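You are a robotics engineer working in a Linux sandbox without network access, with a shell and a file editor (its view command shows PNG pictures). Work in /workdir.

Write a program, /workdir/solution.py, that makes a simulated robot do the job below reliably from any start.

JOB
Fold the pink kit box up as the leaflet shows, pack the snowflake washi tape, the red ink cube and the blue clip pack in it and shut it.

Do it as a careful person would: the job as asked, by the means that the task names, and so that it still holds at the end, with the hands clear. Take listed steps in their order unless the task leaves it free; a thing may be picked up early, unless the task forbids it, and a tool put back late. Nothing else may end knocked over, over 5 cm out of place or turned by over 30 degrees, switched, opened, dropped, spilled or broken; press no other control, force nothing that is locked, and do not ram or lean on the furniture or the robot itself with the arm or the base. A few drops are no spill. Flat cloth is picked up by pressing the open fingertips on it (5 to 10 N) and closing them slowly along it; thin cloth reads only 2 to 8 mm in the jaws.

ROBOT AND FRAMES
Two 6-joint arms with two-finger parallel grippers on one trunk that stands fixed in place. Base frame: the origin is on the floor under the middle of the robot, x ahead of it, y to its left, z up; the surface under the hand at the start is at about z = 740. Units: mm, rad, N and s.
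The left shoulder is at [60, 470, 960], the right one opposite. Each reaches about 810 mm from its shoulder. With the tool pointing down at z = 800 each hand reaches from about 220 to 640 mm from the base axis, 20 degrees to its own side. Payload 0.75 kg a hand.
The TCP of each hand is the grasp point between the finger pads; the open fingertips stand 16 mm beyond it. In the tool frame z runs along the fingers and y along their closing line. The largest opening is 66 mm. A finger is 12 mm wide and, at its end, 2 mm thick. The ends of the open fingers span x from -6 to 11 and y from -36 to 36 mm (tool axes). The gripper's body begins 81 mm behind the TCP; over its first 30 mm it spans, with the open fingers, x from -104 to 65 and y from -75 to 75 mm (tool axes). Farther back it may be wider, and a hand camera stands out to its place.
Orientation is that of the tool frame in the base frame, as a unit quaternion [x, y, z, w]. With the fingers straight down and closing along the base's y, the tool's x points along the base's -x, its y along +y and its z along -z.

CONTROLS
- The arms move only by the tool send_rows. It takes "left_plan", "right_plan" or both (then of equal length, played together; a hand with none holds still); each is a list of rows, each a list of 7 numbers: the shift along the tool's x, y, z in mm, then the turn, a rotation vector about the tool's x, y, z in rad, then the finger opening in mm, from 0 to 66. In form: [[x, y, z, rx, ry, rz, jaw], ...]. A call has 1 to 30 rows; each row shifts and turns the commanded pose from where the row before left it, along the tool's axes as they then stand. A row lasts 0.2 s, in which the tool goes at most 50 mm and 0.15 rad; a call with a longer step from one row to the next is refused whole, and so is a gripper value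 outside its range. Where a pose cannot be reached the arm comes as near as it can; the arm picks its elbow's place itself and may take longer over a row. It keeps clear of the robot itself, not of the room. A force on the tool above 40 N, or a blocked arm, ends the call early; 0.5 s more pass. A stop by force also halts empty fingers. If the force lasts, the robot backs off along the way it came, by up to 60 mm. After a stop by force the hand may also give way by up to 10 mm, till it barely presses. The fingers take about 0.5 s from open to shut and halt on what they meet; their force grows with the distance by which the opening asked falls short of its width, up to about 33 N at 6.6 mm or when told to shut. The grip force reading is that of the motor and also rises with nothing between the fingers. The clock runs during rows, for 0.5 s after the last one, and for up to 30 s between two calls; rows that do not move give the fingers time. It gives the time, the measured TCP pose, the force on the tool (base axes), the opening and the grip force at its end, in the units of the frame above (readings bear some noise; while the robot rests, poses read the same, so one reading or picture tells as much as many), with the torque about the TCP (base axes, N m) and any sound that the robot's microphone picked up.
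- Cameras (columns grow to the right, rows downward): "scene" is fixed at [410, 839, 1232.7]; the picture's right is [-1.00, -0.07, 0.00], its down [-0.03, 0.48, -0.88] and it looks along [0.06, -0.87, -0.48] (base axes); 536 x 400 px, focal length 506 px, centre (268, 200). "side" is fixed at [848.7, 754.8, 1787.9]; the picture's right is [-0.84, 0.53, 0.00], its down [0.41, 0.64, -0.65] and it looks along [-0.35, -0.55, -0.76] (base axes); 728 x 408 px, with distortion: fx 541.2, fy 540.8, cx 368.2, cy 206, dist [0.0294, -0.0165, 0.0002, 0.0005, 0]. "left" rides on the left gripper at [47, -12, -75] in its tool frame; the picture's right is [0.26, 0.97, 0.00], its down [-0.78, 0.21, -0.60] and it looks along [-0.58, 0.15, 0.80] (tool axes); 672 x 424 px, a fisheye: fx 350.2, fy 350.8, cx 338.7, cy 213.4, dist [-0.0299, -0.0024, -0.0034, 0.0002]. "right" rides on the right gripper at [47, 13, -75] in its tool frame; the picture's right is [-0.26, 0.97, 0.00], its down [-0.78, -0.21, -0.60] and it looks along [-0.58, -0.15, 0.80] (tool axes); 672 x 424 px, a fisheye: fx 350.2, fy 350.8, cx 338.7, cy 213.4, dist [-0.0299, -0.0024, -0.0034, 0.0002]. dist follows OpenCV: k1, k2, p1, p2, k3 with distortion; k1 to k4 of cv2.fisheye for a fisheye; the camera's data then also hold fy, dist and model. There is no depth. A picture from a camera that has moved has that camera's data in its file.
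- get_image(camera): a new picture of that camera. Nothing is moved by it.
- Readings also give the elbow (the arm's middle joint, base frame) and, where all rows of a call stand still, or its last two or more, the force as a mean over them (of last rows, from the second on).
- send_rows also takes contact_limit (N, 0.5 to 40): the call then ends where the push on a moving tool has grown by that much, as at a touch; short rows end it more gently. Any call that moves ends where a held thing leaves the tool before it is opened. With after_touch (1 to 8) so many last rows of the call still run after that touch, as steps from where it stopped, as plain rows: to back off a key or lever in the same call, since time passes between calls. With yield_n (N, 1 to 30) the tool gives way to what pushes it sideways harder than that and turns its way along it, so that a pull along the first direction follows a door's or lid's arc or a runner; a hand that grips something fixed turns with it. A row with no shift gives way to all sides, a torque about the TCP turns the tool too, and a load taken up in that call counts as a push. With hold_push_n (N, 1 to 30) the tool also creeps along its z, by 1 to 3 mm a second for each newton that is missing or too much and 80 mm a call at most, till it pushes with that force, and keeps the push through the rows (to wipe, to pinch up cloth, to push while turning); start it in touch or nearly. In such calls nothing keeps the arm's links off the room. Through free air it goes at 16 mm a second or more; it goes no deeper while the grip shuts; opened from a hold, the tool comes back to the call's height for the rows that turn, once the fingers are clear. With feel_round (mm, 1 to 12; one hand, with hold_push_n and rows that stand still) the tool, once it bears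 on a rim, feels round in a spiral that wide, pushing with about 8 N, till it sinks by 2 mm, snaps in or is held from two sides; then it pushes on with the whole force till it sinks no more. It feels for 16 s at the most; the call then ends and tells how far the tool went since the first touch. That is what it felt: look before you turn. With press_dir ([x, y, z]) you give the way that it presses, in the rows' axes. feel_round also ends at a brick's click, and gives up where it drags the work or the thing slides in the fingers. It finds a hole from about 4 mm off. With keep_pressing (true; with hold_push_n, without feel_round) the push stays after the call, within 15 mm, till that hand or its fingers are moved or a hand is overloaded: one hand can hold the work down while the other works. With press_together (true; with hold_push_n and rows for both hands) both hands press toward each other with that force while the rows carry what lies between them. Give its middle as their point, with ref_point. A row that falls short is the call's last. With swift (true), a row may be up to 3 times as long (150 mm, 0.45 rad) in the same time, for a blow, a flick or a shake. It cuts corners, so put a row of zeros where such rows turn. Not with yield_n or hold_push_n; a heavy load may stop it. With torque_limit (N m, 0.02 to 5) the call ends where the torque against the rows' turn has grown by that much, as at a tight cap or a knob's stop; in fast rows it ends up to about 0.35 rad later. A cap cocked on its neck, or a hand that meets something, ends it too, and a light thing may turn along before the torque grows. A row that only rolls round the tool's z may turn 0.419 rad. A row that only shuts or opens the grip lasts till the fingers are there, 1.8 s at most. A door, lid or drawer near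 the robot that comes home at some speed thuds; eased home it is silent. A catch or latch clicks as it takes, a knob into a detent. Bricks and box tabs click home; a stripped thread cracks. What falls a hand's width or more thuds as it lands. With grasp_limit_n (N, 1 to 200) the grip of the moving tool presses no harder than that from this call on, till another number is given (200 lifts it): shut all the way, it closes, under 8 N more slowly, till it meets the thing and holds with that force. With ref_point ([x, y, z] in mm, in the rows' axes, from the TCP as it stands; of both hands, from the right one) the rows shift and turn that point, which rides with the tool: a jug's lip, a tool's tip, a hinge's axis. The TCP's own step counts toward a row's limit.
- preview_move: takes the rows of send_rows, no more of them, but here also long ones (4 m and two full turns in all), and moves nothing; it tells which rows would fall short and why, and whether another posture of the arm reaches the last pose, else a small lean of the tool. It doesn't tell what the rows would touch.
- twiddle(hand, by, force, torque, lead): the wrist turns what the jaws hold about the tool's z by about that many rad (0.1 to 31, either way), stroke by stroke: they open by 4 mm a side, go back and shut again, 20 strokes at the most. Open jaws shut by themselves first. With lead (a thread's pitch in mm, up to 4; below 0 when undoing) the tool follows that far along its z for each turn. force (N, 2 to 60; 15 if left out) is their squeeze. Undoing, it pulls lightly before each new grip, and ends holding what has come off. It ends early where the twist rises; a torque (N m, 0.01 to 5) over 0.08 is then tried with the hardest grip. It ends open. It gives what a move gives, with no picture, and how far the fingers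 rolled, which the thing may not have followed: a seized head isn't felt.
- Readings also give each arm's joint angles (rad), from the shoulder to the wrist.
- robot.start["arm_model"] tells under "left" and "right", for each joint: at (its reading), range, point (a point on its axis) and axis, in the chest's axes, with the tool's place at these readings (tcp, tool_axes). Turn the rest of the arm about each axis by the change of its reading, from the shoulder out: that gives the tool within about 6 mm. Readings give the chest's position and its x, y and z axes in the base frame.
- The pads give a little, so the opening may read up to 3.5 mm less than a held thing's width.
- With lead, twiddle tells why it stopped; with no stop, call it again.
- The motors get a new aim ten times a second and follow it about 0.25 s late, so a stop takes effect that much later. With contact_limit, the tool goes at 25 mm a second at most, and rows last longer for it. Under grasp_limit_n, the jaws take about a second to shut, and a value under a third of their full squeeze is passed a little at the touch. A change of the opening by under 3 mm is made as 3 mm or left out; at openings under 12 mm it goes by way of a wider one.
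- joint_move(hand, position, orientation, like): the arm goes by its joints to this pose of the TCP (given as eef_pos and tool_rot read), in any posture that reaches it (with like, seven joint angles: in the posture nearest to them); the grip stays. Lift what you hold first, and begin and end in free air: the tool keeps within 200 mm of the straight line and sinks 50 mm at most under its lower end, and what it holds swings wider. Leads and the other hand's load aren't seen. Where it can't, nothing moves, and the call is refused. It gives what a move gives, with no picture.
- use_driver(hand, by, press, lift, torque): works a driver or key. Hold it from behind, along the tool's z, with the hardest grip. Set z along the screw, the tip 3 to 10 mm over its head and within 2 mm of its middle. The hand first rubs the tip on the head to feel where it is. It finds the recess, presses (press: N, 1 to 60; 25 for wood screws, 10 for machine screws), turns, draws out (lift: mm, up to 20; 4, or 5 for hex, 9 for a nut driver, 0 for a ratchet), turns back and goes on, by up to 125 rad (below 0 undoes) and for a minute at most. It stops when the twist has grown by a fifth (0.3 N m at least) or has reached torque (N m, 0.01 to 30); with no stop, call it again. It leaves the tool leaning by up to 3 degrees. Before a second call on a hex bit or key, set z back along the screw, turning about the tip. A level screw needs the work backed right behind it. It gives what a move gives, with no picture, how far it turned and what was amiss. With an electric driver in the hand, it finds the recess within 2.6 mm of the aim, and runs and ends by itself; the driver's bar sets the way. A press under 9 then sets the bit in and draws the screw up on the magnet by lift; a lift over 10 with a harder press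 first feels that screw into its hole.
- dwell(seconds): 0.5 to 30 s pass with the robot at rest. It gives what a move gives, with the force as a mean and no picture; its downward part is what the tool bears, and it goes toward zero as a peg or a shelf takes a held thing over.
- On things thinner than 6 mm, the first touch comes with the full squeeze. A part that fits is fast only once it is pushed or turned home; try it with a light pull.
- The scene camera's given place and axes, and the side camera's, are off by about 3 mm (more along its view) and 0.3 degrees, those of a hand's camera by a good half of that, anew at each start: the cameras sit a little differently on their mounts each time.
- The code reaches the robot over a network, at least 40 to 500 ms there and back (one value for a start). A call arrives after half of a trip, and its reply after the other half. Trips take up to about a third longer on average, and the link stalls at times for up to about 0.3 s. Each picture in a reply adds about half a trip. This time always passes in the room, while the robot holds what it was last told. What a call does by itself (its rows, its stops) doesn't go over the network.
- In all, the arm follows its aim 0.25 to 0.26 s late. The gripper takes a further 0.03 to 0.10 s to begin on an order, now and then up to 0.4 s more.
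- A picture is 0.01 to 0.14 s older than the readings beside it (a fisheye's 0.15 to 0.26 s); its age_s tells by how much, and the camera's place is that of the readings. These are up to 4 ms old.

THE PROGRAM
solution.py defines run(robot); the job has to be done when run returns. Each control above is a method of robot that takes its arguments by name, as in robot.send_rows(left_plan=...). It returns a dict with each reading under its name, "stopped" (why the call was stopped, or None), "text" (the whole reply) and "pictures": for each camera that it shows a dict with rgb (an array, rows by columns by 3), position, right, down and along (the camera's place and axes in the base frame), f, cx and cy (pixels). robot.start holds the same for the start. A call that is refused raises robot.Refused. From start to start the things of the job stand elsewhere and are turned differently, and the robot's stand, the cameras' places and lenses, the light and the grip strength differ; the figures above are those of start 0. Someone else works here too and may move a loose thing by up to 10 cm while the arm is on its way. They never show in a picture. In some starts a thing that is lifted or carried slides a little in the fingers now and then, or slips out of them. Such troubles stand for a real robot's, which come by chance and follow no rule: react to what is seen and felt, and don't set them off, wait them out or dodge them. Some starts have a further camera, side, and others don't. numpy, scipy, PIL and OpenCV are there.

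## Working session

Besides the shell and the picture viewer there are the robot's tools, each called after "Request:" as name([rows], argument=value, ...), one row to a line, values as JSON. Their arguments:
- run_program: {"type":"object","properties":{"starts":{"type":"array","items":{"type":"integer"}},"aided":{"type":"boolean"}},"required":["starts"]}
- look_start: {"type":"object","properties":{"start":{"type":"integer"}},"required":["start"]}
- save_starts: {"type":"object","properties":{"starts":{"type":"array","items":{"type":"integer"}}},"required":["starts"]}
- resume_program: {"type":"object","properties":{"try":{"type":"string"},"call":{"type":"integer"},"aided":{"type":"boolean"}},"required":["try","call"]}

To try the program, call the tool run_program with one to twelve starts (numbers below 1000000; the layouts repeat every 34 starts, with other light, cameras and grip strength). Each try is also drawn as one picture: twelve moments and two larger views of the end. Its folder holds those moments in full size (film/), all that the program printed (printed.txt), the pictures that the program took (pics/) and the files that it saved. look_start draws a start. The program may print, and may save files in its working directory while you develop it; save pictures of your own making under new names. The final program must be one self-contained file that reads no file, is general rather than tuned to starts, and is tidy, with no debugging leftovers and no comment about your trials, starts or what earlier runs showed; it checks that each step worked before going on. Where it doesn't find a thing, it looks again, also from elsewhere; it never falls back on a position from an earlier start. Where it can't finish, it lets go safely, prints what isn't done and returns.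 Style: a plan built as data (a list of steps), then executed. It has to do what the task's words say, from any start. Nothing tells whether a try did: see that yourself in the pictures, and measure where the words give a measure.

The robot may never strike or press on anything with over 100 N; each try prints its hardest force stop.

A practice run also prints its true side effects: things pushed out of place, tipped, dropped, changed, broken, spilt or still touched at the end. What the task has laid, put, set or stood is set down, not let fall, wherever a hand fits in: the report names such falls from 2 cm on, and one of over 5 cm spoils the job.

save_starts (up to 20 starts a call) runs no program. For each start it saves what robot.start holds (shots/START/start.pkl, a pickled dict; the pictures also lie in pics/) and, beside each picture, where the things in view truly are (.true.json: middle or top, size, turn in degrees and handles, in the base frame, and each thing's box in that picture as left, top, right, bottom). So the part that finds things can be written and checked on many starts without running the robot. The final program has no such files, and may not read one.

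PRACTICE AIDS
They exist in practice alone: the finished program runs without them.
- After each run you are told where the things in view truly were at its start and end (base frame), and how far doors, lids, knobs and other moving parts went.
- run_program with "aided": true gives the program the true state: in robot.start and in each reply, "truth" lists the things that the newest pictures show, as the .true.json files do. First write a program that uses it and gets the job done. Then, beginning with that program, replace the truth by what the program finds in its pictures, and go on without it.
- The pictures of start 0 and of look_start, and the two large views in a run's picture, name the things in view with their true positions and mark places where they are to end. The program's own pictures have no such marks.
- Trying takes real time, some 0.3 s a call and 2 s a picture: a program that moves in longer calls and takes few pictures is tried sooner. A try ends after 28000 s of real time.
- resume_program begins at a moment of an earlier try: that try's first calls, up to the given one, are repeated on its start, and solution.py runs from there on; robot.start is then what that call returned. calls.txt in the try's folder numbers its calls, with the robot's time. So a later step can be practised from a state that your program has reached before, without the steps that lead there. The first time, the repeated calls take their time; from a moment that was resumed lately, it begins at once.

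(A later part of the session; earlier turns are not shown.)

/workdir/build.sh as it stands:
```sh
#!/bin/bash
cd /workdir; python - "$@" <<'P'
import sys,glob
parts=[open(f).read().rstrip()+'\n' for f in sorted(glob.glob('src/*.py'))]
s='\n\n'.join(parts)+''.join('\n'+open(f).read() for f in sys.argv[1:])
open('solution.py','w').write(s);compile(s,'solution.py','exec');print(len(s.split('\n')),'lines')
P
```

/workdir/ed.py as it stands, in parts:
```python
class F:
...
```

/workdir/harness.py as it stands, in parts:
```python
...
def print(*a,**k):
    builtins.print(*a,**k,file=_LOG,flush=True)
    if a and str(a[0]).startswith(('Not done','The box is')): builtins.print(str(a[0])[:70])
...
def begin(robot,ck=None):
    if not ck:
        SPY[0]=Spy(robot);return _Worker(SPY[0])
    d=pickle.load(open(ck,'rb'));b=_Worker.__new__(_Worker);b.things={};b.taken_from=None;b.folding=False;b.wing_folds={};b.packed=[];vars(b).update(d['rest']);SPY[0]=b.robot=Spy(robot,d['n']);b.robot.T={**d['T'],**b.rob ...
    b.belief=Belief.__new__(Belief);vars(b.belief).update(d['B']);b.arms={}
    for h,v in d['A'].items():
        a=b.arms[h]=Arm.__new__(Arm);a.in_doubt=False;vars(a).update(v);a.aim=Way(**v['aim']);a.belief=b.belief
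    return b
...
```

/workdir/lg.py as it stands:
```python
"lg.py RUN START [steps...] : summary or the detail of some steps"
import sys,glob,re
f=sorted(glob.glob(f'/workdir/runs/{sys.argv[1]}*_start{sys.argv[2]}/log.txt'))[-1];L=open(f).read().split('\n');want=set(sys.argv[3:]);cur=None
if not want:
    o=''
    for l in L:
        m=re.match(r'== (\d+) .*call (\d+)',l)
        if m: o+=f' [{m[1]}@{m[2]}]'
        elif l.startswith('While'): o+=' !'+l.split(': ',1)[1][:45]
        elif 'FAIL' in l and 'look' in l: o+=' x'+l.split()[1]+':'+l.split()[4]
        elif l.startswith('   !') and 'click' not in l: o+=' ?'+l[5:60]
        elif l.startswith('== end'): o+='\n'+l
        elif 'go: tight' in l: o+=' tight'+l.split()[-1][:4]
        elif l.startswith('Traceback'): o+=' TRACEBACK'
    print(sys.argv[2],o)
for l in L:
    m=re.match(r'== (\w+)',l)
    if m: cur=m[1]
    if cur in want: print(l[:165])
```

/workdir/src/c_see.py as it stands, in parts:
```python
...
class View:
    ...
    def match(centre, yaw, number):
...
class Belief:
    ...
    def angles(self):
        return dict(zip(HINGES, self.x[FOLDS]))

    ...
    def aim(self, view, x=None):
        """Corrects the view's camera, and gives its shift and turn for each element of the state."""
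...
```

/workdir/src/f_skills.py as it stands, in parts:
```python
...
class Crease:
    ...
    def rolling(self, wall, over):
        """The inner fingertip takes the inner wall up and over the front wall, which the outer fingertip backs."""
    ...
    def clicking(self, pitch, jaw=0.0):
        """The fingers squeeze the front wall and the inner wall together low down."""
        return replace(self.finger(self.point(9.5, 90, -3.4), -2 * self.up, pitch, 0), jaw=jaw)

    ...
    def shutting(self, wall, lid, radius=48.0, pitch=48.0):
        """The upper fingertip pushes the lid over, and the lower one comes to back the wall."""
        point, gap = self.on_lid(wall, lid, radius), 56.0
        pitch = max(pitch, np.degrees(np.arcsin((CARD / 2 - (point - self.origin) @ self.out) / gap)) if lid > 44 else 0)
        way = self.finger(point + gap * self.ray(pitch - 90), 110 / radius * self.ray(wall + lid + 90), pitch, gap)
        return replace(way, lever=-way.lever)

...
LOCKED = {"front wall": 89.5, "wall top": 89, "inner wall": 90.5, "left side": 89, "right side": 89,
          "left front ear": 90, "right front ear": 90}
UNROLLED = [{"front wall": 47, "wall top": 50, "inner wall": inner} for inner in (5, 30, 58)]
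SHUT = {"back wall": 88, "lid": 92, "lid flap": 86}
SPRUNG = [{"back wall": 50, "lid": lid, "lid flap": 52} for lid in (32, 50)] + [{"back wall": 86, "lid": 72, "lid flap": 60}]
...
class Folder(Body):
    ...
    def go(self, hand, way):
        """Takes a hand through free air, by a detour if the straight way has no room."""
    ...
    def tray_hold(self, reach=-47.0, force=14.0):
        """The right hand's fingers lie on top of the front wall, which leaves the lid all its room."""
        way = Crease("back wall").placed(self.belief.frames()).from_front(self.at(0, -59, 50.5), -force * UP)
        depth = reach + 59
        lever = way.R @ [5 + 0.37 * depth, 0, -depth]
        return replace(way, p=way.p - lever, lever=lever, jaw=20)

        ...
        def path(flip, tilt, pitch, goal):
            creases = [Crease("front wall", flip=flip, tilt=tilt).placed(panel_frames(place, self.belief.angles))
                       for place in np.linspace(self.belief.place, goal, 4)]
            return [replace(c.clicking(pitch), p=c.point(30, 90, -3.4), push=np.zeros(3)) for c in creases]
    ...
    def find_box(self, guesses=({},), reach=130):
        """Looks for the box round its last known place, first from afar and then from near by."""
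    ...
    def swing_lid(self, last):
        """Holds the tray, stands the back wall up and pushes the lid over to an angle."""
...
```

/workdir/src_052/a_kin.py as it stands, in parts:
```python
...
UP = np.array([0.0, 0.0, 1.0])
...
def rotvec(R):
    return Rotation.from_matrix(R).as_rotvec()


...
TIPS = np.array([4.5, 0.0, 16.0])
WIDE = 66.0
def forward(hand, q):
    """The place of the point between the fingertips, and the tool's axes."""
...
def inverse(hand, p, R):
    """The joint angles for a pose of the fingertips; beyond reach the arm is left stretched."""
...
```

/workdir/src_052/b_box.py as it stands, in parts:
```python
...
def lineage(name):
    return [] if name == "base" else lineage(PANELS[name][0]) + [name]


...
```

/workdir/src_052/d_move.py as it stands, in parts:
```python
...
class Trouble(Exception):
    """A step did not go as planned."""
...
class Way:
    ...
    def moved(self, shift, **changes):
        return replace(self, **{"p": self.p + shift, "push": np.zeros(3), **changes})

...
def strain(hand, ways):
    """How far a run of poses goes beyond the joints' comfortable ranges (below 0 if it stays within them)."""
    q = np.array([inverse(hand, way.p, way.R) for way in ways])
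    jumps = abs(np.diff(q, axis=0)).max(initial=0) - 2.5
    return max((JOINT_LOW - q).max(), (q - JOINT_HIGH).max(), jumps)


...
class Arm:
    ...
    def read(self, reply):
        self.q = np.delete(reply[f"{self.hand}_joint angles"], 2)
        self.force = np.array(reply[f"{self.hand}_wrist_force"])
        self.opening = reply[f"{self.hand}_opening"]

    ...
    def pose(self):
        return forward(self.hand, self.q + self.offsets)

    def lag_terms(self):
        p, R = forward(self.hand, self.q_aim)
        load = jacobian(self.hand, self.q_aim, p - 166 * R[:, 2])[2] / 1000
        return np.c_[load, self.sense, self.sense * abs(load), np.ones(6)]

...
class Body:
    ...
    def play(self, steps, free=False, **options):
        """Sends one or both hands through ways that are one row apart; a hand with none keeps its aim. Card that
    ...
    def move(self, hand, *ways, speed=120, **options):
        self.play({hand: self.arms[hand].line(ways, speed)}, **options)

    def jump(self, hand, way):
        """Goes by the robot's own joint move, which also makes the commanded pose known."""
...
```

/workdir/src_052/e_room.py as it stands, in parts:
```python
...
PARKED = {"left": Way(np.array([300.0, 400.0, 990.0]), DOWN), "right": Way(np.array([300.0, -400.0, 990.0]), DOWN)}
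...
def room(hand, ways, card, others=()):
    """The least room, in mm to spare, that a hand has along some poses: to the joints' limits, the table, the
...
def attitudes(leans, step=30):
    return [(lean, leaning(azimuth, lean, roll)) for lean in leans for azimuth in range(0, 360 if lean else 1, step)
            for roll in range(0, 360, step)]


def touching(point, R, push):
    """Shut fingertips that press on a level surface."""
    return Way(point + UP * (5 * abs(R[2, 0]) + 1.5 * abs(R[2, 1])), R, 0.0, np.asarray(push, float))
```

```bash
cd /workdir && ls runs/053_start39 | head -5; sed -n 60,68p runs/053_start39/calls.txt | cut -c1-400; sed -n 815,828p runs/053_start40/calls.txt | cut -c1-400; python lg.py 053 40 24 25 | cut -c1-200 | tail -22; cat dry.py
```

```text
calls.txt
ck_0.pkl
ck_1.pkl
ck_10.pkl
ck_2.pkl
60 135.5 s send_rows
61 137.4 s send_rows
62 138.8 s send_rows
63 141.2 s send_rows
64 143.2 s send_rows
65 145.2 s send_rows
66 147.2 s send_rows
67 150.6 s send_rows
68 152.2 s send_rows
815 1783.4 s dwell
816 1788.2 s send_rows
817 1788.3 s get_image
818 1789.6 s send_rows
819 1793.2 s send_rows
820 1793.3 s get_image
821 1798.2 s send_rows
822 1798.3 s get_image
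823 1799.7 s send_rows
824 1800.9 s send_rows
825 1802.9 s send_rows
826 1804.1 s send_rows
827 1806.7 s send_rows
828 1807.9 s send_rows
   look 785 left ok 206/271 s2 [-1.4 -1.1  0.7] bw=33/28
   re-anchor [-12.8 -32.3  21.5 -45.8   8.2  44.9]
790 press_dow:1084 r 340,56,1 wt=91 iw=88 |@-6,-44,51 e -6,0,0 F -2,-2,16 o20.1
   look 791 left FAIL 16/47 s1 [-1.4 -1.1  0.7] bw=33/28
793 swing_lid:1563 l 340,56,1 ls=89 lbe=88 bw=75 rs=89 lid=42 rbe=88 |@-0,74,63 e -0,-1,-1 F -2,2,2 o56.1
794 swing_lid:1563 l 340,56,1 lbe=89 bw=88 lid=51 rbe=89 |@-0,52,55 e -0,-1,-2 F -2,2,3 o56.3
795 swing_lid:1563 l 340,56,1 bw=90 lid=60 |@2,48,53 e 2,1,-4 F 0,1,-1 o55.9
798 tuck_flap:1587 l 341,52,1 lid=62 |@2,46,53 e 2,-0,-1 F -0,1,1 o56.1
800 tuck_flap:1590 r 341,52,1 bw=86 lid=69 flap=110 |@-1,-50,71 e -1,-1,-1 F -2,-6,2 o0.0
801 tuck_flap:1593 l 341,52,1 lid=73 flap=112 |@2,43,52 e 2,-2,0 F -2,7,1 o55.9
802 tuck_flap:1593 l 341,52,1 lid=78 |@2,41,49 e 2,-3,-1 F -2,4,4 o56.1
803 tuck_flap:1593 l 341,53,1 lid=83 flap=92 |@1,41,45 e 1,-2,-1 F -1,4,4 o56.1
804 tuck_flap:1595 l 341,53,1 bw=86 |@1,41,44 e 1,-2,-1 F -2,3,4 o56.3
805 tuck_flap:1596 r 341,53,1  |@1,-87,98 e 1,-0,1 F 2,2,-3 o0.0
806 tuck_flap:1597 l 341,53,1 llw=91 lid=88 flap=90 rlw=91 |@2,41,41 e 2,-2,-0 F -2,1,2 o56.3
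807 shut_lid:1611 l 341,53,1 lid=92 flap=88 |@2,41,39 e 2,-2,1 F -1,1,4 o56.3
808 shut_lid:1613 r 341,53,1  |@-0,-33,60 e -0,-1,-1 F -2,-2,2 o20.1
809 shut_lid:1614 r 341,53,1  |@-1,-33,55 e -1,-2,-1 F -1,-2,1 o20.1
   look 817 right ok 233/256 s4 [-0.3  0.3  0.1] flap=65/87
817 -> done 341,53,1 lid=92
== 25 push the box out of the board's way: call 817 t 1788 real 1783
817 -> done 341,53,1 
"dry run of the whole plan from true layouts: perfect arms, no pictures.  python dry.py [-n STEPS] STARTS"
from off import *
import os
N={'snowflake washi tape':'washi tape','red ink cube':'ink cube','blue clip pack':'clip pack'}
OUT=[]
def _p(*a):
    t=' '.join(map(str,a)).strip()
    if t.startswith('plan') and float(t.split()[1])>=int(os.environ.get('LIM',0)) or t.startswith('re-anchor'): return
    OUT.append(t[:90])
import builtins,off;_print=builtins.print;off.print=_p
class FakeRobot:
    class Refused(Exception): pass
def _play(b,steps,free=False,**o):
    f=sys._getframe(1)
    while f.f_code.co_name in('move','together'): f=f.f_back
    for h,ways in steps.items():
        a=b.arms[h];s=strain(h,ways)
        if s>0.03: OUT.append(f'STRAIN {h} {s:.2f} {f.f_code.co_name}:{f.f_lineno}')
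        for w in ways: a.rows_to(w)
        a.q=a.q_aim.copy();a.opening=max(a.aim.jaw,30 if b.taken_from else 8.4 if f.f_code.co_name=='roll_over' else 2.0)
    b.rows+=max(map(len,steps.values()))
def _jump(b,h,way):
    a=b.arms[h];a.q=a.q_aim=inverse(h,way.p,way.R);a.assume_command(a.q);a.aim=way
Body.play=_play;Body.jump=_jump;Body.picture=lambda b,c:None;Body.wait=lambda b,s:None;Body.look=lambda b,c,g=None:True;Worker.check_load=lambda b,n:setattr(b.arms["right"],"opening",THINGS[n].size[0]-1.5)
Belief.update=lambda B,v,g=[{}]:bool([B.expect_folds(g[0],1) if 'lid flap' in g[0] else 0])
class _V:
    def hide(s,p): pass
Body.picture=lambda b,c:_V()
def _fb(b,g=[{}],reach=0):
    for k,a in g[0].items(): b.belief.expect_fold(k,a,1)
    b.park()
Worker.bare_board_under=lambda b,w:True;Worker.find_box=_fb;Worker.spot=lambda b,v,n,s:True
_tow=Folder.tow
def tow(b,g):
    r=_tow(b,g);b.tows.append(b.belief.place);return r
Folder.tow=tow
def make(s):
    r=FakeRobot();r.start=shot(s);b=Worker(r);T=truth(s);b.rows=0;b.tows=[];b.belief.x[:24]=0
    a,m,c=(np.array(T[n]['centre'][:2]) for n in N);B=T['pink kit box']
    b.things={N[n]:np.array([*T[n]['centre'][:2],np.radians(T[n].get('yaw',0))]) for n in N};b.things[BOARD]=np.array([*(a+c+m)/3,np.arctan2(*(c-a)[::-1])-np.pi/2])
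    b.belief.expect_place((*B['centre'][:2],np.radians(B['yaw'])),1);return b
if __name__=='__main__':
    A=sys.argv[1:];n=len(PLAN)
    if A[0]=='-n': n=int(A[1]);A=A[2:]
    for s in map(int,A):
        b=make(s);t=time.time();o=[]
        for i,st in enumerate(PLAN[:n]):
            OUT.clear();k=len(b.tows);ok=carry_out(b,st)
            if OUT or len(b.tows)>k or not ok: o.append(f"[{i}{'' if ok else ' FAILED'}] "+(f'tows {len(b.tows)-k} ' if len(b.tows)>k else '')+'; '.join(OUT[:5]))
            if not ok: break
        _print(s,f'rows {b.rows} cpu {time.time()-t:.0f}',' '.join(o),flush=True)
```

```bash
cd /workdir && python - <<'P'
import glob,re
for f in sorted(glob.glob('runs/05[123]*/log.txt')):
    L=open(f).read().split('\n');cur=None;stop=-99
    for i,l in enumerate(L):
        m=re.match(r'== (\d+)',l)
        if m: cur=m[1]
        if l.startswith('   !') and 'stopped' in l: stop=i
        if 're-anchor' in l:
            v=[abs(float(x)) for x in re.findall(r'-?\d+\.\d*',l)]
            if max(v)>39 : print(f.split('/')[1],cur,'afterstop' if i-stop<8 else '',l.strip(),'|',L[i+1][:60])
P
```

```text
051_start15 17  re-anchor [ -8.   17.3 -43.4  -1.3  17.5  -4.6] |    look 404 right ok 240/264 s6 [-1.8  3.3  0.7] 
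051_start17 19  re-anchor [  0.3 -21.1  43.1   5.3 -27.3  -2.9] |    look 525 right ok 133/143 s0 [-8.8  1.7 -0.2] 
051_start19 16  re-anchor [ -6.    3.9 -15.8  41.1   9.4 -38. ] |    look 354 left ok 223/221 s0 [-0.3  3.9  0.2] wt=89/81 iw=
051_start19 18  re-anchor [  1.2 -25.4  43.2  -0.7 -24.3  12. ] |    look 393 right ok 180/199 s2 [-0.2  5.5  1.3] 
051_start19 19  re-anchor [  2.7 -52.1  84.2   6.9 -43.6   8.1] |    look 435 right ok 128/148 s1 [1.8 3.3 0.1] wt=89/94 iw=90
051_start19 26  re-anchor [ -0.2  25.3 -43.8   9.4  22.7 -16.7] | The box is folded, packed and shut.
051_start21 19  re-anchor [  0.2 -42.1  63.7   2.2 -35.4  14.5] |    look 470 right ok 132/146 s1 [4.  0.1 0.4] 
051_start33 26  re-anchor [  3.5  35.3 -45.4   0.8  17.3 -12.3] |    spot 597 right board ok 0.78 [-3.   1.  -0.4] [467, -29, 
051_start33 26  re-anchor [  -3.4   91.7 -179.8    4.6   96.    -8.3] |    go: tight -102.84561992842849
051_start5 19  re-anchor [  0.9 -29.3  40.8  -8.1 -26.   19.7] |    look 549 right ok 147/163 s3 [2.8 5.3 0.9] 
051_start5 24  re-anchor [ -2.8  -9.9   4.1 -40.9  -9.6  38.9] | 647 tuck_flap:1549 l 333,51,2 fw=89 lid=62 flap=50 |@0,43,54
052_start23 16  re-anchor [  0.9  -7.6   7.7  55.2  -1.1 -54. ] |    look 530 left ok 218/215 s0 [-8.9  3.5 -0.2] wt=89/80 iw=
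052_start24 10  re-anchor [  -0.2   93.1 -178.     4.6   93.2   13.6] |    go: tight -101.80451396761211
052_start24 24  re-anchor [  2.2 -38.2  70.1  -4.5 -39.7  -2.3] |    look 740 left FAIL 197/330 s7 [-1.  11.   9.7] bw=62/33 l
052_start26 10  re-anchor [ -1.6  23.9 -56.1   3.3  31.9   8.4] |    look 283 scene ok 249/255 s0 [2.2 6.5 0.4] 
052_start26 18  re-anchor [-16.3   0.6   1.4  20.3  -1.6 -47.3] | 522 turn_roun:1415 l 338,63,1 llw=1 lid=34 |@-106,116,128 e 
052_start30 19  re-anchor [  2.4 -50.1  90.4  11.6 -46.5   5.7] |    look 619 right ok 153/171 s3 [5.4 2.8 0.6] 
052_start30 24  re-anchor [ -4.7 -18.   44.    6.1 -20.5   2.7] |    look 831 right FAIL 77/283 s8 [ 9.  59.  10.3] bw=50/27 f
052_start30 24  re-anchor [ -2.   44.9 -87.4  -1.3  41.   -9.5] |    look 858 left FAIL 72/231 s7 [ 9.  67.  10.3] bw=50/27 fl
053_start35 19  re-anchor [ -4.6  25.4 -45.  -12.1  16.6  12.3] |    look 613 right ok 129/144 s0 [ 2.2 -0.8  0.2] 
053_start40 16  re-anchor [  1.    5.  -18.4  41.8  10.1 -45.7] |    look 501 left ok 225/222 s0 [-3.6 -0.2  0.2] wt=89/80 iw=
053_start40 17  re-anchor [  2.8   2.4 -12.6 -45.9  14.2  42.4] |    re-anchor [  1.8 -22.3  43.4 -26.8 -30.3  29.8]
053_start40 17  re-anchor [  1.8 -22.3  43.4 -26.8 -30.3  29.8] |    look 532 right ok 264/284 s3 [-1.5  0.7  0.5] 
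053_start40 18  re-anchor [  2.6   5.1 -13.5 -30.3  17.4  48.1] | 548 press_dow:1084 r 342,57,1 wt=90 iw=89 |@-4,-44,51 e -4,0
053_start40 18  re-anchor [ 15.9 -21.9  39.9 -15.1 -38.5  42.5] |    look 559 scene ok 120/125 s3 [-3.3 -5.1 -1.1] llw=4/-1
053_start40 18  re-anchor [  7.9 -21.2   3.1 -27.   14.3  42.2] |    look 573 left ok 130/155 s0 [-2.4 -3.3  0.6] llw=24/-1
053_start40 19  re-anchor [  7.  -20.9  47.8 -18.2 -18.4  23. ] |    look 652 right ok 143/172 s1 [-1.  -0.8  0. ] 
053_start40 24  re-anchor [ 15.    1.4  29.9   3.6 -40.   18.6] |    look 783 left FAIL 10/42 s0 [-0.6  1.7  0.2] bw=33/28
053_start40 24  re-anchor [-12.8 -32.3  21.5 -45.8   8.2  44.9] | 790 press_dow:1084 r 340,56,1 wt=91 iw=88 |@-6,-44,51 e -6,0
053_start40 26  re-anchor [ 25.4 -15.   42.6   7.1 -41.2  27.1] |    spot 820 right board ok 0.77 [ 0.  -1.1  0.1] [344, -338,
053_start41 12  re-anchor [  1.7  19.1 -41.1   1.7  20.5   0.9] |    look 411 left FAIL 137/273 s5 [2.3 2.8 0.1] ls=84/70
053_start43 10  re-anchor [ -0.6  24.3 -48.    4.4  28.8   2.3] |    look 313 right ok 246/262 s4 [-2.9 -3.7  0.7] 
053_start44 19  re-anchor [ -2.3 -30.2  42.6 -18.5 -37.1  22.8] |    look 666 right ok 134/146 s1 [ 3.1 -3.5 -0.7] 
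053_start44 20  re-anchor [ -6.4  39.2 -43.2 -21.   14.2  -8.4] |    look 669 left ok 164/167 s0 [ 2.6 -3.6 -0.5] 
```

```bash
cd /workdir && grep -h "^   !" runs/05[123]*/log.txt | grep -v "heard: click" | sed -E 's/[0-9]+(\.[0-9]+)?/N/g' | cut -c1-220 | sort | uniq -c | sort -rn | head -20; grep -n -B3 -A3 "tight -10" runs/051_start33/log.txt runs/052_start24/log.txt | cut -c1-230; grep -h -m3 -i "short\|allow" runs/0[0-4]*/printed.txt | cut -c1-300 | head
```

```text
     34    ! N stopped in row N (right hand): the held thing left the tool; the commanded pose is now the measured one
      3    ! N stops so far: N, the hardest at N N | stopped in row N (right hand): the force on the tool passed its limit at N N (the readings are from after the stop); the commanded pose is now the measured one
      1    ! N stops so far: N, the hardest at N N | stopped in row N (right hand): the held thing left the tool; the commanded pose is now the measured one
      1    ! N stops so far: N | stopped in row N (right hand): the arm was blocked; the commanded pose is now the measured one
runs/051_start33/log.txt-362-   spot 597 right board ok 0.78 [-3.   1.  -0.4] [467, -29, 744]
runs/051_start33/log.txt-363-597 -> done 338,209,2 
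runs/051_start33/log.txt-364-   re-anchor [  -3.4   91.7 -179.8    4.6   96.    -8.3]
runs/051_start33/log.txt:365:   go: tight -102.84561992842849
runs/051_start33/log.txt-366-The box is folded, packed and shut.
runs/051_start33/log.txt-367-== end: call 599 t 1536 real 1604 fw=89 wt=90 iw=89 lfe=90 ls=90 rfe=90 rs=90 bw=87 lbe=89 rbe=89 lid=94 llw=91 rlw=91 flap=85
--
runs/052_start24/log.txt-150-   look 268 right FAIL 22/268 s16 [-33.1  15.4  11. ] 
runs/052_start24/log.txt-151-While trying to fold the right front ear in: the box is not where it was
runs/052_start24/log.txt-152-   re-anchor [  -0.2   93.1 -178.     4.6   93.2   13.6]
runs/052_start24/log.txt:153:   go: tight -101.80451396761211
runs/052_start24/log.txt-154-   look 273 scene ok 316/340 s0 [ 5.8  4.  -0.1] 
runs/052_start24/log.txt-155-   look 273 side ok 338/372 s2 [ 1.9  1.4 -0.2] 
runs/052_start24/log.txt-156-   look 275 left ok 211/234 s3 [ 0.6  0.1 -0.1] rfe=59/-1
left joints allow a turn about the tool's z of: [3.665, -2.269]
left joints allow a turn about the tool's z of: [3.665, -2.269]
left joints allow a turn about the tool's z of: [3.491, -2.443]
[743.79148294 204.2487861  944.37389242] [742.0, 202.8, 938.9] None ["left joints allow a turn about the tool's z of: [3.491, -2.443]", 'chest position: [0.0, 0.1, 959.8]', 'chest axes: [[1.0, 0.0, 0.0], [0.0, 1.0, 0.0], [0.0, 0.0, 1.0]]']
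[701.79148294 208.7287861  871.85389242] [704.2, 212.6, 859.5] None ["left joints allow a turn about the tool's z of: [4.363, -1.745]", 'chest position: [0.0, 0.1, 959.8]', 'chest axes: [[1.0, 0.0, 0.0], [0.0, 1.0, 0.0], [0.0, 0.0, 1.0]]']
[661.73148294 246.5687861  796.74389242] [659.8, 238.4, 799.3] None ["left joints allow a turn about the tool's z of: [5.585, -0.524]", 'chest position: [0.0, 0.1, 959.8]', 'chest axes: [[1.0, 0.0, 0.0], [0.0, 1.0, 0.0], [0.0, 0.0, 1.0]]']
   ! 72 left hand out of reach, approached as far as the arm can: row 1 (row 1: joint 2 at its end (1 is at the shoulder); short by 13.0 mm and 0.017 rad) | left joints allow a turn about the tool's z of: [4.887, -1.047]
   ! 54 right hand out of reach, approached as far as the arm can: row 8 (row 8: joint 2 at its end (1 is at the shoulder); short by 10.0 mm and 0.017 rad) | right joints allow a turn about the tool's z of: [2.094, -4.014]
   ! 54 right hand out of reach, approached as far as the arm can: row 8 (row 8: joint 2 at its end (1 is at the shoulder); short by 9.0 mm and 0.017 rad) | right joints allow a turn about the tool's z of: [2.094, -4.014]
   ! 373 left joints allow a turn about the tool's z of: [0.349, -5.585] | right joints allow a turn about the tool's z of: [3.142, -2.793] | stops so far: 1, the hardest at 40 N | stopped in row 8 (right hand): the force on the tool passed its limit at 40 N (the readings are from after the stop); t
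```

```bash
cd /workdir && python - <<'P'
import glob,re,numpy as np
for f in sorted(glob.glob('runs/05[13]*/log.txt')):
    L=[l for l in open(f).read().split('\n') if ' roll_over:' in l]
    o=[]
    for l in L:
        m=re.search(r' e (\S+) F (\S+) o(\S+)',l);e=np.array(m[1].split(','),float);F=np.array(m[2].split(','),float)
        o.append(f"{np.linalg.norm(e):.0f}/{np.linalg.norm(F):.0f}")
    print(f.split('/')[1],' '.join(o))
P
python lg.py 053 41 14 | cut -c1-200 | head -40;  python lg.py 053 43 14 | cut -c1-200 | head -40
```

```text
051_start15 7/10 6/20 18/30 1/18 1/5 5/5 4/3
051_start16 6/10 4/9 5/5 4/6 2/5 2/4
051_start17 6/12 6/24 1/14 8/3 2/7 4/6 3/3
051_start18 6/10 5/19 1/19 6/1 4/6 7/6 5/2
051_start19 7/10 1/16 2/10 4/4 1/13 2/5 6/5 5/4
051_start20 9/6 10/4 7/5 6/6 2/8 4/3
051_start21 7/11 3/15 6/27 2/11 7/2 4/7 2/8 2/4
051_start22 9/8 5/18 2/11 5/6 2/13 2/13 2/6 2/8 2/4
051_start33 8/7 7/19 8/19 2/13 1/5 7/6 4/5
051_start4 7/9 3/16 6/8 7/5 5/8 7/7 7/3
051_start5 6/9 3/11 3/7 4/16 2/5 2/14 2/6 5/9 5/6
051_start9 6/9 5/18 9/4 6/6 4/5 4/4
053_start35 6/10 1/12 7/4 1/12 6/7 1/14 3/9 2/6 2/3
053_start36 9/11 3/12 7/4 5/5 2/8 4/7 4/4
053_start37 4/9 4/16 6/6 3/6 4/4 3/2
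053_start38 5/6 2/18 3/10 1/19 5/4 2/9 5/5 4/2
053_start39 
053_start40 6/12 7/11 5/21 1/13 5/4 2/8 1/8 1/4
053_start41 6/21 10/29 22/35 33/37 36/40 0/4 9/10 4/18 8/3 5/7 0/7 1/4
053_start42 7/6 2/14 6/5 5/6 1/13 2/4 4/6 3/3
053_start43 6/10 6/22 2/13 5/3 1/4 3/7
053_start44 8/6 2/15 1/18 9/1 4/8 5/7 4/1
== 14 roll the inner wall over: call 451 t 1006 real 1053
   plan 26 right ('front wall', -1, 0)
   look 454 right ok 91/103 s0 [-5.7  0.1  0.4] ls=85/70
   look 458 right ok 64/72 s0 [-5.7  0.7  0.5] ls=85/70
460 roll_over:1538 r 351,7,2 fw=92 wt=76 rfe=112 ls=86 lfe=127 iw=13 rs=87 |@2,-52,33 e 2,-6,1 F -6,-12,16 o56.6
461 roll_over:1540 r 351,8,2 wt=83 ls=92 iw=11 rs=90 |@4,-48,34 e 4,-1,9 F -8,-13,25 o48.1
462 roll_over:1540 r 351,8,2  |@4,-47,41 e 4,3,21 F -11,-16,29 o41.1
463 roll_over:1540 r 352,8,2 wt=81 rfe=113 lfe=125 iw=15 |@4,-46,47 e 4,8,32 F -11,-16,31 o38.9
464 roll_over:1542 r 352,8,2 wt=86 iw=8 |@5,-56,46 e 5,7,35 F -10,-13,36 o20.0
   ! 465 stops so far: 1, the hardest at 45 N | stopped in row 3 (right hand): the force on the tool passed its limit at 45 N (the readings are from after the stop);
465 roll_over:1543 r 352,9,3 fw=90 wt=89 rfe=106 lfe=118 iw=7 |@6,-55,46 e 0,0,0 F 1,1,4 o22.9
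While trying to roll the inner wall over: the move was stopped: stopped in row 3 (right hand): the force on the tool passed its limit at 45 N (the readings are from 
   re-anchor [ 5.2 11.7  9.3  1.2  5.2  1.6]
   re-anchor [ -2.6  14.  -11.1  -9.2  12.    8. ]
   look 473 scene ok 257/264 s0 [3.3 0.8 0.2] 
   look 473 side ok 167/190 s0 [2.4 0.9 0.1] 
   look 475 left ok 249/274 s3 [-1.   0.7  0.1] fw=45/52 iw=9/2
   look 481 left ok 220/234 s2 [-2.   0.7  0.1] 
   look 481 left ok 271/284 s2 [-2.8  0.5  0.1] 
   look 481 left ok 190/205 s5 [-3.8  1.   0.2] 
   look 483 left ok 87/87 s0 [-4.1  1.3  0.1] 
487 drag:1162 l 353,44,1 fw=52 wt=52 rfe=85 ls=84 lfe=86 iw=2 rs=81 |@-2,174,3 e -2,-1,-0 F 1,5,9 o0.0
488 drag:1164 l 354,12,2  |@-3,136,3 e -2,-1,-0 F -2,7,13 o0.0
489 drag:1166 l 354,12,2  |@-3,136,2 e -2,-1,-0 F -1,0,13 o0.0
   look 491 scene ok 211/220 s0 [ 0.5  3.1 -0.2] 
   look 493 left ok 202/255 s1 [-3.2  1.4 -0.2] 
   plan 26 right ('front wall', -1, 0)
   look 496 right ok 80/84 s0 [-4.7  1.6 -0.2] 
   look 500 right ok 50/54 s0 [-4.7  0.7 -0.1] 
502 roll_over:1538 r 354,13,2 fw=91 wt=88 rfe=106 ls=91 lfe=101 iw=13 rs=92 |@2,-52,26 e 2,-6,-6 F -3,-6,8 o56.2
503 roll_over:1540 r 354,13,2 wt=84 rfe=105 iw=22 |@3,-49,27 e 3,-1,2 F -4,-7,16 o47.7
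504 roll_over:1540 r 354,13,2 fw=89 wt=97 rfe=90 lfe=90 iw=42 rs=90 |@-1,-53,14 e -1,-3,-7 F -2,-1,2 o39.6
505 roll_over:1540 r 354,13,2 iw=58 |@-1,-57,12 e -1,-2,-4 F -3,-6,2 o27.8
506 roll_over:1542 r 354,13,2 fw=90 wt=69 ls=88 iw=110 rs=88 bw=-1 |@-0,-63,11 e -0,-0,0 F 3,5,3 o10.4
   ! 507 heard: click, click | stops so far: 1, the hardest at 45 N
507 roll_over:1543 r 354,13,2 wt=81 iw=100 bw=-0 |@0,-64,11 e 0,-1,-0 F 2,3,1 o8.1
   look 512 right ok 199/221 s3 [-5.7 -0.9  0. ] wt=89/81 iw=90/98
512 -> done 354,13,2 iw=98
== 14 roll the inner wall over: call 374 t 833 real 900
   plan 25 right ('front wall', -1, 0)
   look 377 right ok 86/99 s0 [ 0.2 -1.4 -0. ] 
   look 381 right ok 57/68 s0 [ 0.7 -2.3  0.1] 
383 roll_over:1538 r 347,23,5 rfe=110 rs=92 fw=91 wt=89 iw=9 lfe=104 ls=91 |@-1,-51,28 e -1,-5,-4 F -3,-4,9 o56.5
384 roll_over:1540 r 347,23,5 wt=87 iw=13 lfe=100 |@1,-47,31 e 1,0,6 F -6,-9,19 o47.2
   ! 385 stopped in row 7 (right hand): the held thing left the tool; the commanded pose is now the measured one
386 roll_over:1540 l 347,23,5 rfe=89 rs=89 fw=87 iw=53 lfe=89 ls=89 |@2,91,6 e 1,-1,1 F 3,-5,12 o0.0
386 roll_over:1540 r 347,23,5  |@-0,-51,16 e -0,-2,-5 F -2,-2,2 o37.6
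387 roll_over:1540 r 347,23,5 fw=89 wt=96 iw=60 |@-0,-55,14 e -0,-0,-1 F -3,-3,0 o26.8
388 roll_over:1542 r 348,24,6 z2 t1 fw=90 wt=68 iw=112 bw=-5 lid=4 |@1,-62,14 e 1,1,3 F 4,6,0 o9.8
   MISCHIEF stop in roll_over 1542
While trying to roll the inner wall over: mischief
   re-anchor [ 4.3 -5.7 12.6  6.5 -9.7  5.1]
   re-anchor [ 4.  13.4  5.3  1.6 -7.2 -2.3]
   look 396 scene ok 154/154 s0 [-0.6  1.6 -0.1] wt=89/70 iw=90/106
   look 396 side ok 203/226 s1 [-1.6  3.  -0.1] wt=89/70 iw=90/106
   look 398 left ok 266/279 s3 [ 0.9  0.3 -0.3] wt=98/70 iw=90/106
   look 404 left ok 210/235 s1 [ 1.5  0.3 -0.3] wt=95/70 iw=90/106
   look 404 left ok 280/296 s1 [ 1.6  0.1 -0.3] wt=92/70 iw=90/106
   look 404 left ok 248/256 s2 [ 2.4 -0.5 -0.4] wt=95/70 iw=90/106
404 -> done 347,24,6 rs=88 wt=70 iw=106 bw=-0 ls=88 lid=0
```

```bash
cd /workdir && cp -r src src_053 && cat ed.py && python - <<'P'
from ed import F
d=F('d_')
d('''        self.assume_command(self.q + sag * self.lag[:, 0] * self.lag_terms()[:, 0])
        self.in_doubt = True

    def assume_command(self, q):
        p, R = forward(self.hand, q)
        self.command, self.q_command, self.in_doubt = (p - R @ TIPS, R), q, False
''','''        self.assume_command(self.q + sag * self.lag[:, 0] * self.lag_terms()[:, 0], "guessed")

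    def assume_command(self, q, how):
        """Takes note of the commanded pose, and of how it is known: guessed, reckoned or exact."""
        p, R = forward(self.hand, q)
        self.command, self.q_command, self.known = (p - R @ TIPS, R), q, how
''')
d('''        if self.in_doubt or abs(self.q_command - expected).max() > 0.04:
            print('   re-anchor', (self.q_command - expected) * 1000)
            return self.assume_command(expected)
        for j, terms in enumerate(self.lag_terms()):
            if abs(self.sense[j]) > 0.9:
                P, miss = self.lag_doubt[j] + np.diag([0, 0, 0, 0.001 ** 2]), self.q_command[j] - expected[j]
''','''        (p0, R0), (p1, R1), misses = forward(self.hand, expected), forward(self.hand, self.q_command), self.q_command - expected
        if self.known == "guessed" or np.linalg.norm(p1 - p0) > 15 or np.linalg.norm(rotvec(R0.T @ R1)) > 0.05:
            print('   re-anchor', self.known, misses * 1000, p1 - p0)
            return self.assume_command(expected, "reckoned")
        for j, (terms, miss) in enumerate(zip(self.lag_terms(), misses)):
            if abs(self.sense[j]) > 0.9 and abs(misses).max() < 0.035:
                P = self.lag_doubt[j] + np.diag([0, 0, 0, 0.001 ** 2])
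''')
d('''        arm.assume_command(q)
''','''        arm.assume_command(q, "exact")
        arm.lag[:, 3] = 0
''')
d('''                return self.play({hand: rest[min(done + 1, count - 1):] for hand, rest in ways.items()}, **options)
''','''                return self.play({hand: rest[min(done + 1, count - 1):] for hand, rest in ways.items()}, **options)
            for hand in re.findall(r"(left|right) hand out of reach", reply["text"]):
                self.arms[hand].known = "guessed"
''')
e=F('e_')
e('''def room(hand, ways, card, others=()):
    """The least room, in mm to spare, that a hand has along some poses: to the joints' limits, the table, the
    robot's stand, points of card and the other hand in some poses."""
    spare = min(30.0, -100 * strain(hand, ways))
''','''def room(hand, ways, card, others=(), slack=0.0):
    """The least room, in mm to spare, that a hand has along some poses: to the joints' limits with some slack,
    the table, the robot's stand, points of card and the other hand in some poses."""
    spare = min(30.0, 100 * (slack - strain(hand, ways)))
    if spare < 0:
        return spare - 100
''')
e('''    for way in ways if spare > 0 else ():''','''    for way in ways:''')
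e('''    return spare - 100 * (strain(hand, ways) > 0)
''','''    return spare
''')
e('''    spare = room(hand, [step for step in steps if out(step) > 15] or steps[-1:], card, others)
''','''    slack = max(0.0, strain(hand, steps[:1]) + 0.04)
    spare = room(hand, [step for step in steps if out(step) > 15] or steps[-1:], card, others, slack)
''')
f=F('f_')
f('''        self.play({hand: best[1]}, free=True)
''','''        self.play({hand: best[1]}, free=True)
        if way is PARKED[hand] and arm.known != "exact":
            self.jump(hand, way)
''')
f('''        paths = [(lean, [touching(p, R, -force * UP) for p in np.linspace(start, end, 4)])
                 for lean, R in attitudes((0, 15, 30, 42))]
        return max(((min(room(hand, path[:1], card), room(hand, path, fixed)) - lean / 4, path) for lean, path in paths),
                   key=lambda pair: pair[0])
''','''        paths = [(lean, [touching(p, R, -force * UP) for p in np.linspace(start, end, 5)])
                 for lean, R in attitudes((0, 15, 30, 42))]
        wrist = lambda path: 100 * (min(inverse(hand, way.p, way.R)[4] for way in path) - 0.42)
        spare = lambda path: min(room(hand, path[:1], card), room(hand, path, fixed), wrist(path))
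        return max(((spare(path) - lean / 4, path) for lean, path in paths), key=lambda pair: pair[0])
''')
f('''        angles = self.belief.angles
        ways = lambda c: c.rolling(angles["front wall"], angles["wall top"] + angles["inner wall"])
''','''        wall, over = self.belief.angles["front wall"], self.belief.angles["wall top"] + self.belief.angles["inner wall"]
        astride = lambda c: [c.clicking(90, WIDE).moved(z * UP) for z in np.linspace(50, 0, 9)]
        ways = lambda c: c.rolling(wall, over) if over < 140 else astride(c)
''')
f('''        for i in range(18, 39, 7):
            self.move(hand, *roll[i:i + 7])
''','''        for i in range(18, len(roll), 7):
            self.move(hand, *roll[i:i + 7])
            if np.linalg.norm(self.arms[hand].pose[0] - self.arms[hand].aim.p) > 20:
                raise Trouble("the inner wall does not go over the ears")
''')
f('''    def shut_lid(self):
        """Swings the lid down, tucks its flap in behind the front wall, presses it home and looks that it stays."""
        crease, swing = self.swing_lid(56)
''','''    def lower_lid(self):
        """Swings the lid down with its wings in the box, and tucks its flap in behind the front wall."""
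        crease, swing = self.swing_lid(56)
''')
f('''        self.move("left", crease.shutting(91, 88), speed=30)
        press = self.tray_hold(-35, 0).moved(1.5 * UP)
        self.move("right", press.moved(35 * UP), press.moved(5 * UP))
''','''        self.move("left", crease.shutting(91, 88), speed=30)

    def shut_lid(self):
        """Brings the lid down, presses it home and looks that it stays."""
        if self.belief.angles["back wall"] + self.belief.angles["lid"] < 165:
            self.lower_lid()
        else:
            self.go("right", self.tray_hold(-35, 0).moved(45 * UP))
        press = self.tray_hold(-35, 0).moved(1.5 * UP)
        self.move("right", press.moved(35 * UP), press.moved(5 * UP))
''')
h=F('h_')
h('''    needs: tuple = ()
    guesses: list = None
''','''    needs: tuple = ()
    guesses: list = None
    felt: bool = False
''')
h('''    """What to do, where the box has to lie for it, and the folds whose sum must then have reached an angle."""''',
'''    """What to do, where the box has to lie for it, and the folds whose sum must then have reached an angle; the
    steps that it needs, the states that trouble may leave, and whether a look alone cannot tell that it is done."""''')
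h('("left side",), 70,','("left side",), 75,');h('("right side",), 70,','("right side",), 75,');h('(ear,), 70)','(ear,), 78)')
h('guesses=UNROLLED + [LOCKED])','guesses=UNROLLED + [LOCKED], felt=True)');h('guesses=[SHUT] + SPRUNG)','guesses=[SHUT] + SPRUNG, felt=True)')
h('''                worker.find_box([{}] + guesses if worker.folding else [{}])
''','''                bent = {name: worker.belief.angles[name] for fold in step.folds for name in lineage(fold)}
                worker.find_box([bent] + guesses if worker.folding else [{}])
''')
h('if step.folds and folded():','if step.folds and not step.felt and folded():')
P
sed -i 's/a.in_doubt=False;//' harness.py; sed -i 's/a.assume_command(a.q);/a.assume_command(a.q,"exact");/' dry.py; grep -n "in_doubt\|assume_command" src/*.py off.py; ./build.sh; (time python dry.py 0 5 13 33) 2>&1 | tail -8
```

```text
class F:
    def __init__(s,n): import glob;s.p=glob.glob(f'/workdir/src/{n}*.py')[0];s.s=open(s.p).read()
    def __call__(s,a,b):
        assert s.s.count(a)==1,(a,s.s.count(a));s.s=s.s.replace(a,b);open(s.p,'w').write(s.s);return s
    def between(s,a,b,new):
        i=s.s.index(a);j=s.s.index(b,i) if b else len(s.s);s.s=s.s[:i]+new+s.s[j:];open(s.p,'w').write(s.s);return s
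src/d_move.py:71:        self.assume_command(self.q + sag * self.lag[:, 0] * self.lag_terms()[:, 0], "guessed")
src/d_move.py:73:    def assume_command(self, q, how):
src/d_move.py:132:            return self.assume_command(expected, "reckoned")
src/d_move.py:201:        arm.assume_command(q, "exact")
2016 lines
0 rows 3921 cpu 23 [2] tows 2  [4] tows 2  [6] tows 1 
5 rows 3842 cpu 24 [2] tows 2  [4] tows 1  [6] tows 1 
13 rows 4066 cpu 27 [2] tows 4  [4] tows 2  [6] tows 2 
33 rows 4054 cpu 26 [2] tows 3  [4] tows 2  [6] tows 2 

real	1m41.270s
user	1m39.805s
sys	0m0.223s
```

```bash
cd /workdir && nproc && (for g in "1 2 3 4 6 7 8 9" "10 11 12 14 15 16 17 18" "19 20 21 22 23 24 25" "26 27 28 29 30 31 32"; do OMP_NUM_THREADS=1 python dry.py $g & done; wait) 2>&1 | sort -n
```

```text
2
1 rows 4015 cpu 54 [2] tows 3  [4] tows 2  [6] tows 2 STRAIN right 0.04 go:207
2 rows 3983 cpu 55 [2] tows 4  [4] tows 2  [6] tows 1 
3 rows 3895 cpu 57 [2] tows 2  [4] tows 2  [6] tows 2 
4 rows 3929 cpu 54 [2] tows 3  [4] tows 2  [6] tows 2 
6 rows 3756 cpu 52 [2] tows 2  [4] tows 1  [6] tows 1 
7 rows 3959 cpu 52 [2] tows 3  [4] tows 1  [6] tows 1 
8 rows 3764 cpu 48 [2] tows 1  [4] tows 1  [6] tows 1 
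9 rows 3958 cpu 24 [2] tows 4  [4] tows 1  [6] tows 1 
10 rows 4004 cpu 53 [2] tows 4  [4] tows 2  [6] tows 1 
11 rows 3889 cpu 56 [2] tows 3  [4] tows 2  [6] tows 2 
12 rows 3895 cpu 53 [2] tows 2  [4] tows 2  [6] tows 2 STRAIN right 0.04 go:207
14 rows 3864 cpu 52 [2] tows 2  [4] tows 2  [6] tows 2 
15 rows 3851 cpu 54 [2] tows 2  [4] tows 2  [6] tows 2 
16 rows 3925 cpu 54 [2] tows 3  [4] tows 2  [6] tows 2 STRAIN right 0.03 go:207
17 rows 3959 cpu 49 [2] tows 3  [4] tows 2  [6] tows 1 
18 rows 3921 cpu 25 [2] tows 2  [4] tows 2  [6] tows 2 
19 rows 3876 cpu 51 [2] tows 2  [4] tows 2  [6] tows 1 
20 rows 3954 cpu 57 [2] tows 3  [4] tows 2  [6] tows 2 
21 rows 3916 cpu 54 [2] tows 3  [4] tows 1  [6] tows 1 
22 rows 3764 cpu 52 [2] tows 2  [4] tows 1  [6] tows 1 
23 rows 4023 cpu 54 [2] tows 4  [4] tows 2  [6] tows 1 
24 rows 3760 cpu 50 [2] tows 1  [4] tows 2  [6] tows 1 
25 rows 3959 cpu 53 [2] tows 3  [4] tows 2  [6] tows 2 STRAIN right 0.03 go:207
26 rows 3947 cpu 52 [2] tows 3  [4] tows 1  [6] tows 1 
27 rows 3759 cpu 49 [2] tows 1  [4] tows 1  [6] tows 1 STRAIN right 0.04 go:207
28 rows 3858 cpu 57 [2] tows 2  [4] tows 2  [6] tows 2 
29 rows 3891 cpu 54 [2] tows 2  [4] tows 2  [6] tows 2 
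30 rows 3860 cpu 52 [2] tows 2  [4] tows 2  [6] tows 2 
31 rows 3973 cpu 56 [2] tows 3  [4] tows 2  [6] tows 2 
32 rows 4008 cpu 52 [2] tows 4  [4] tows 1  [6] tows 1 
```

```bash
cd /workdir
./build.sh harness.py x7.py
```

```text
2145 lines
```

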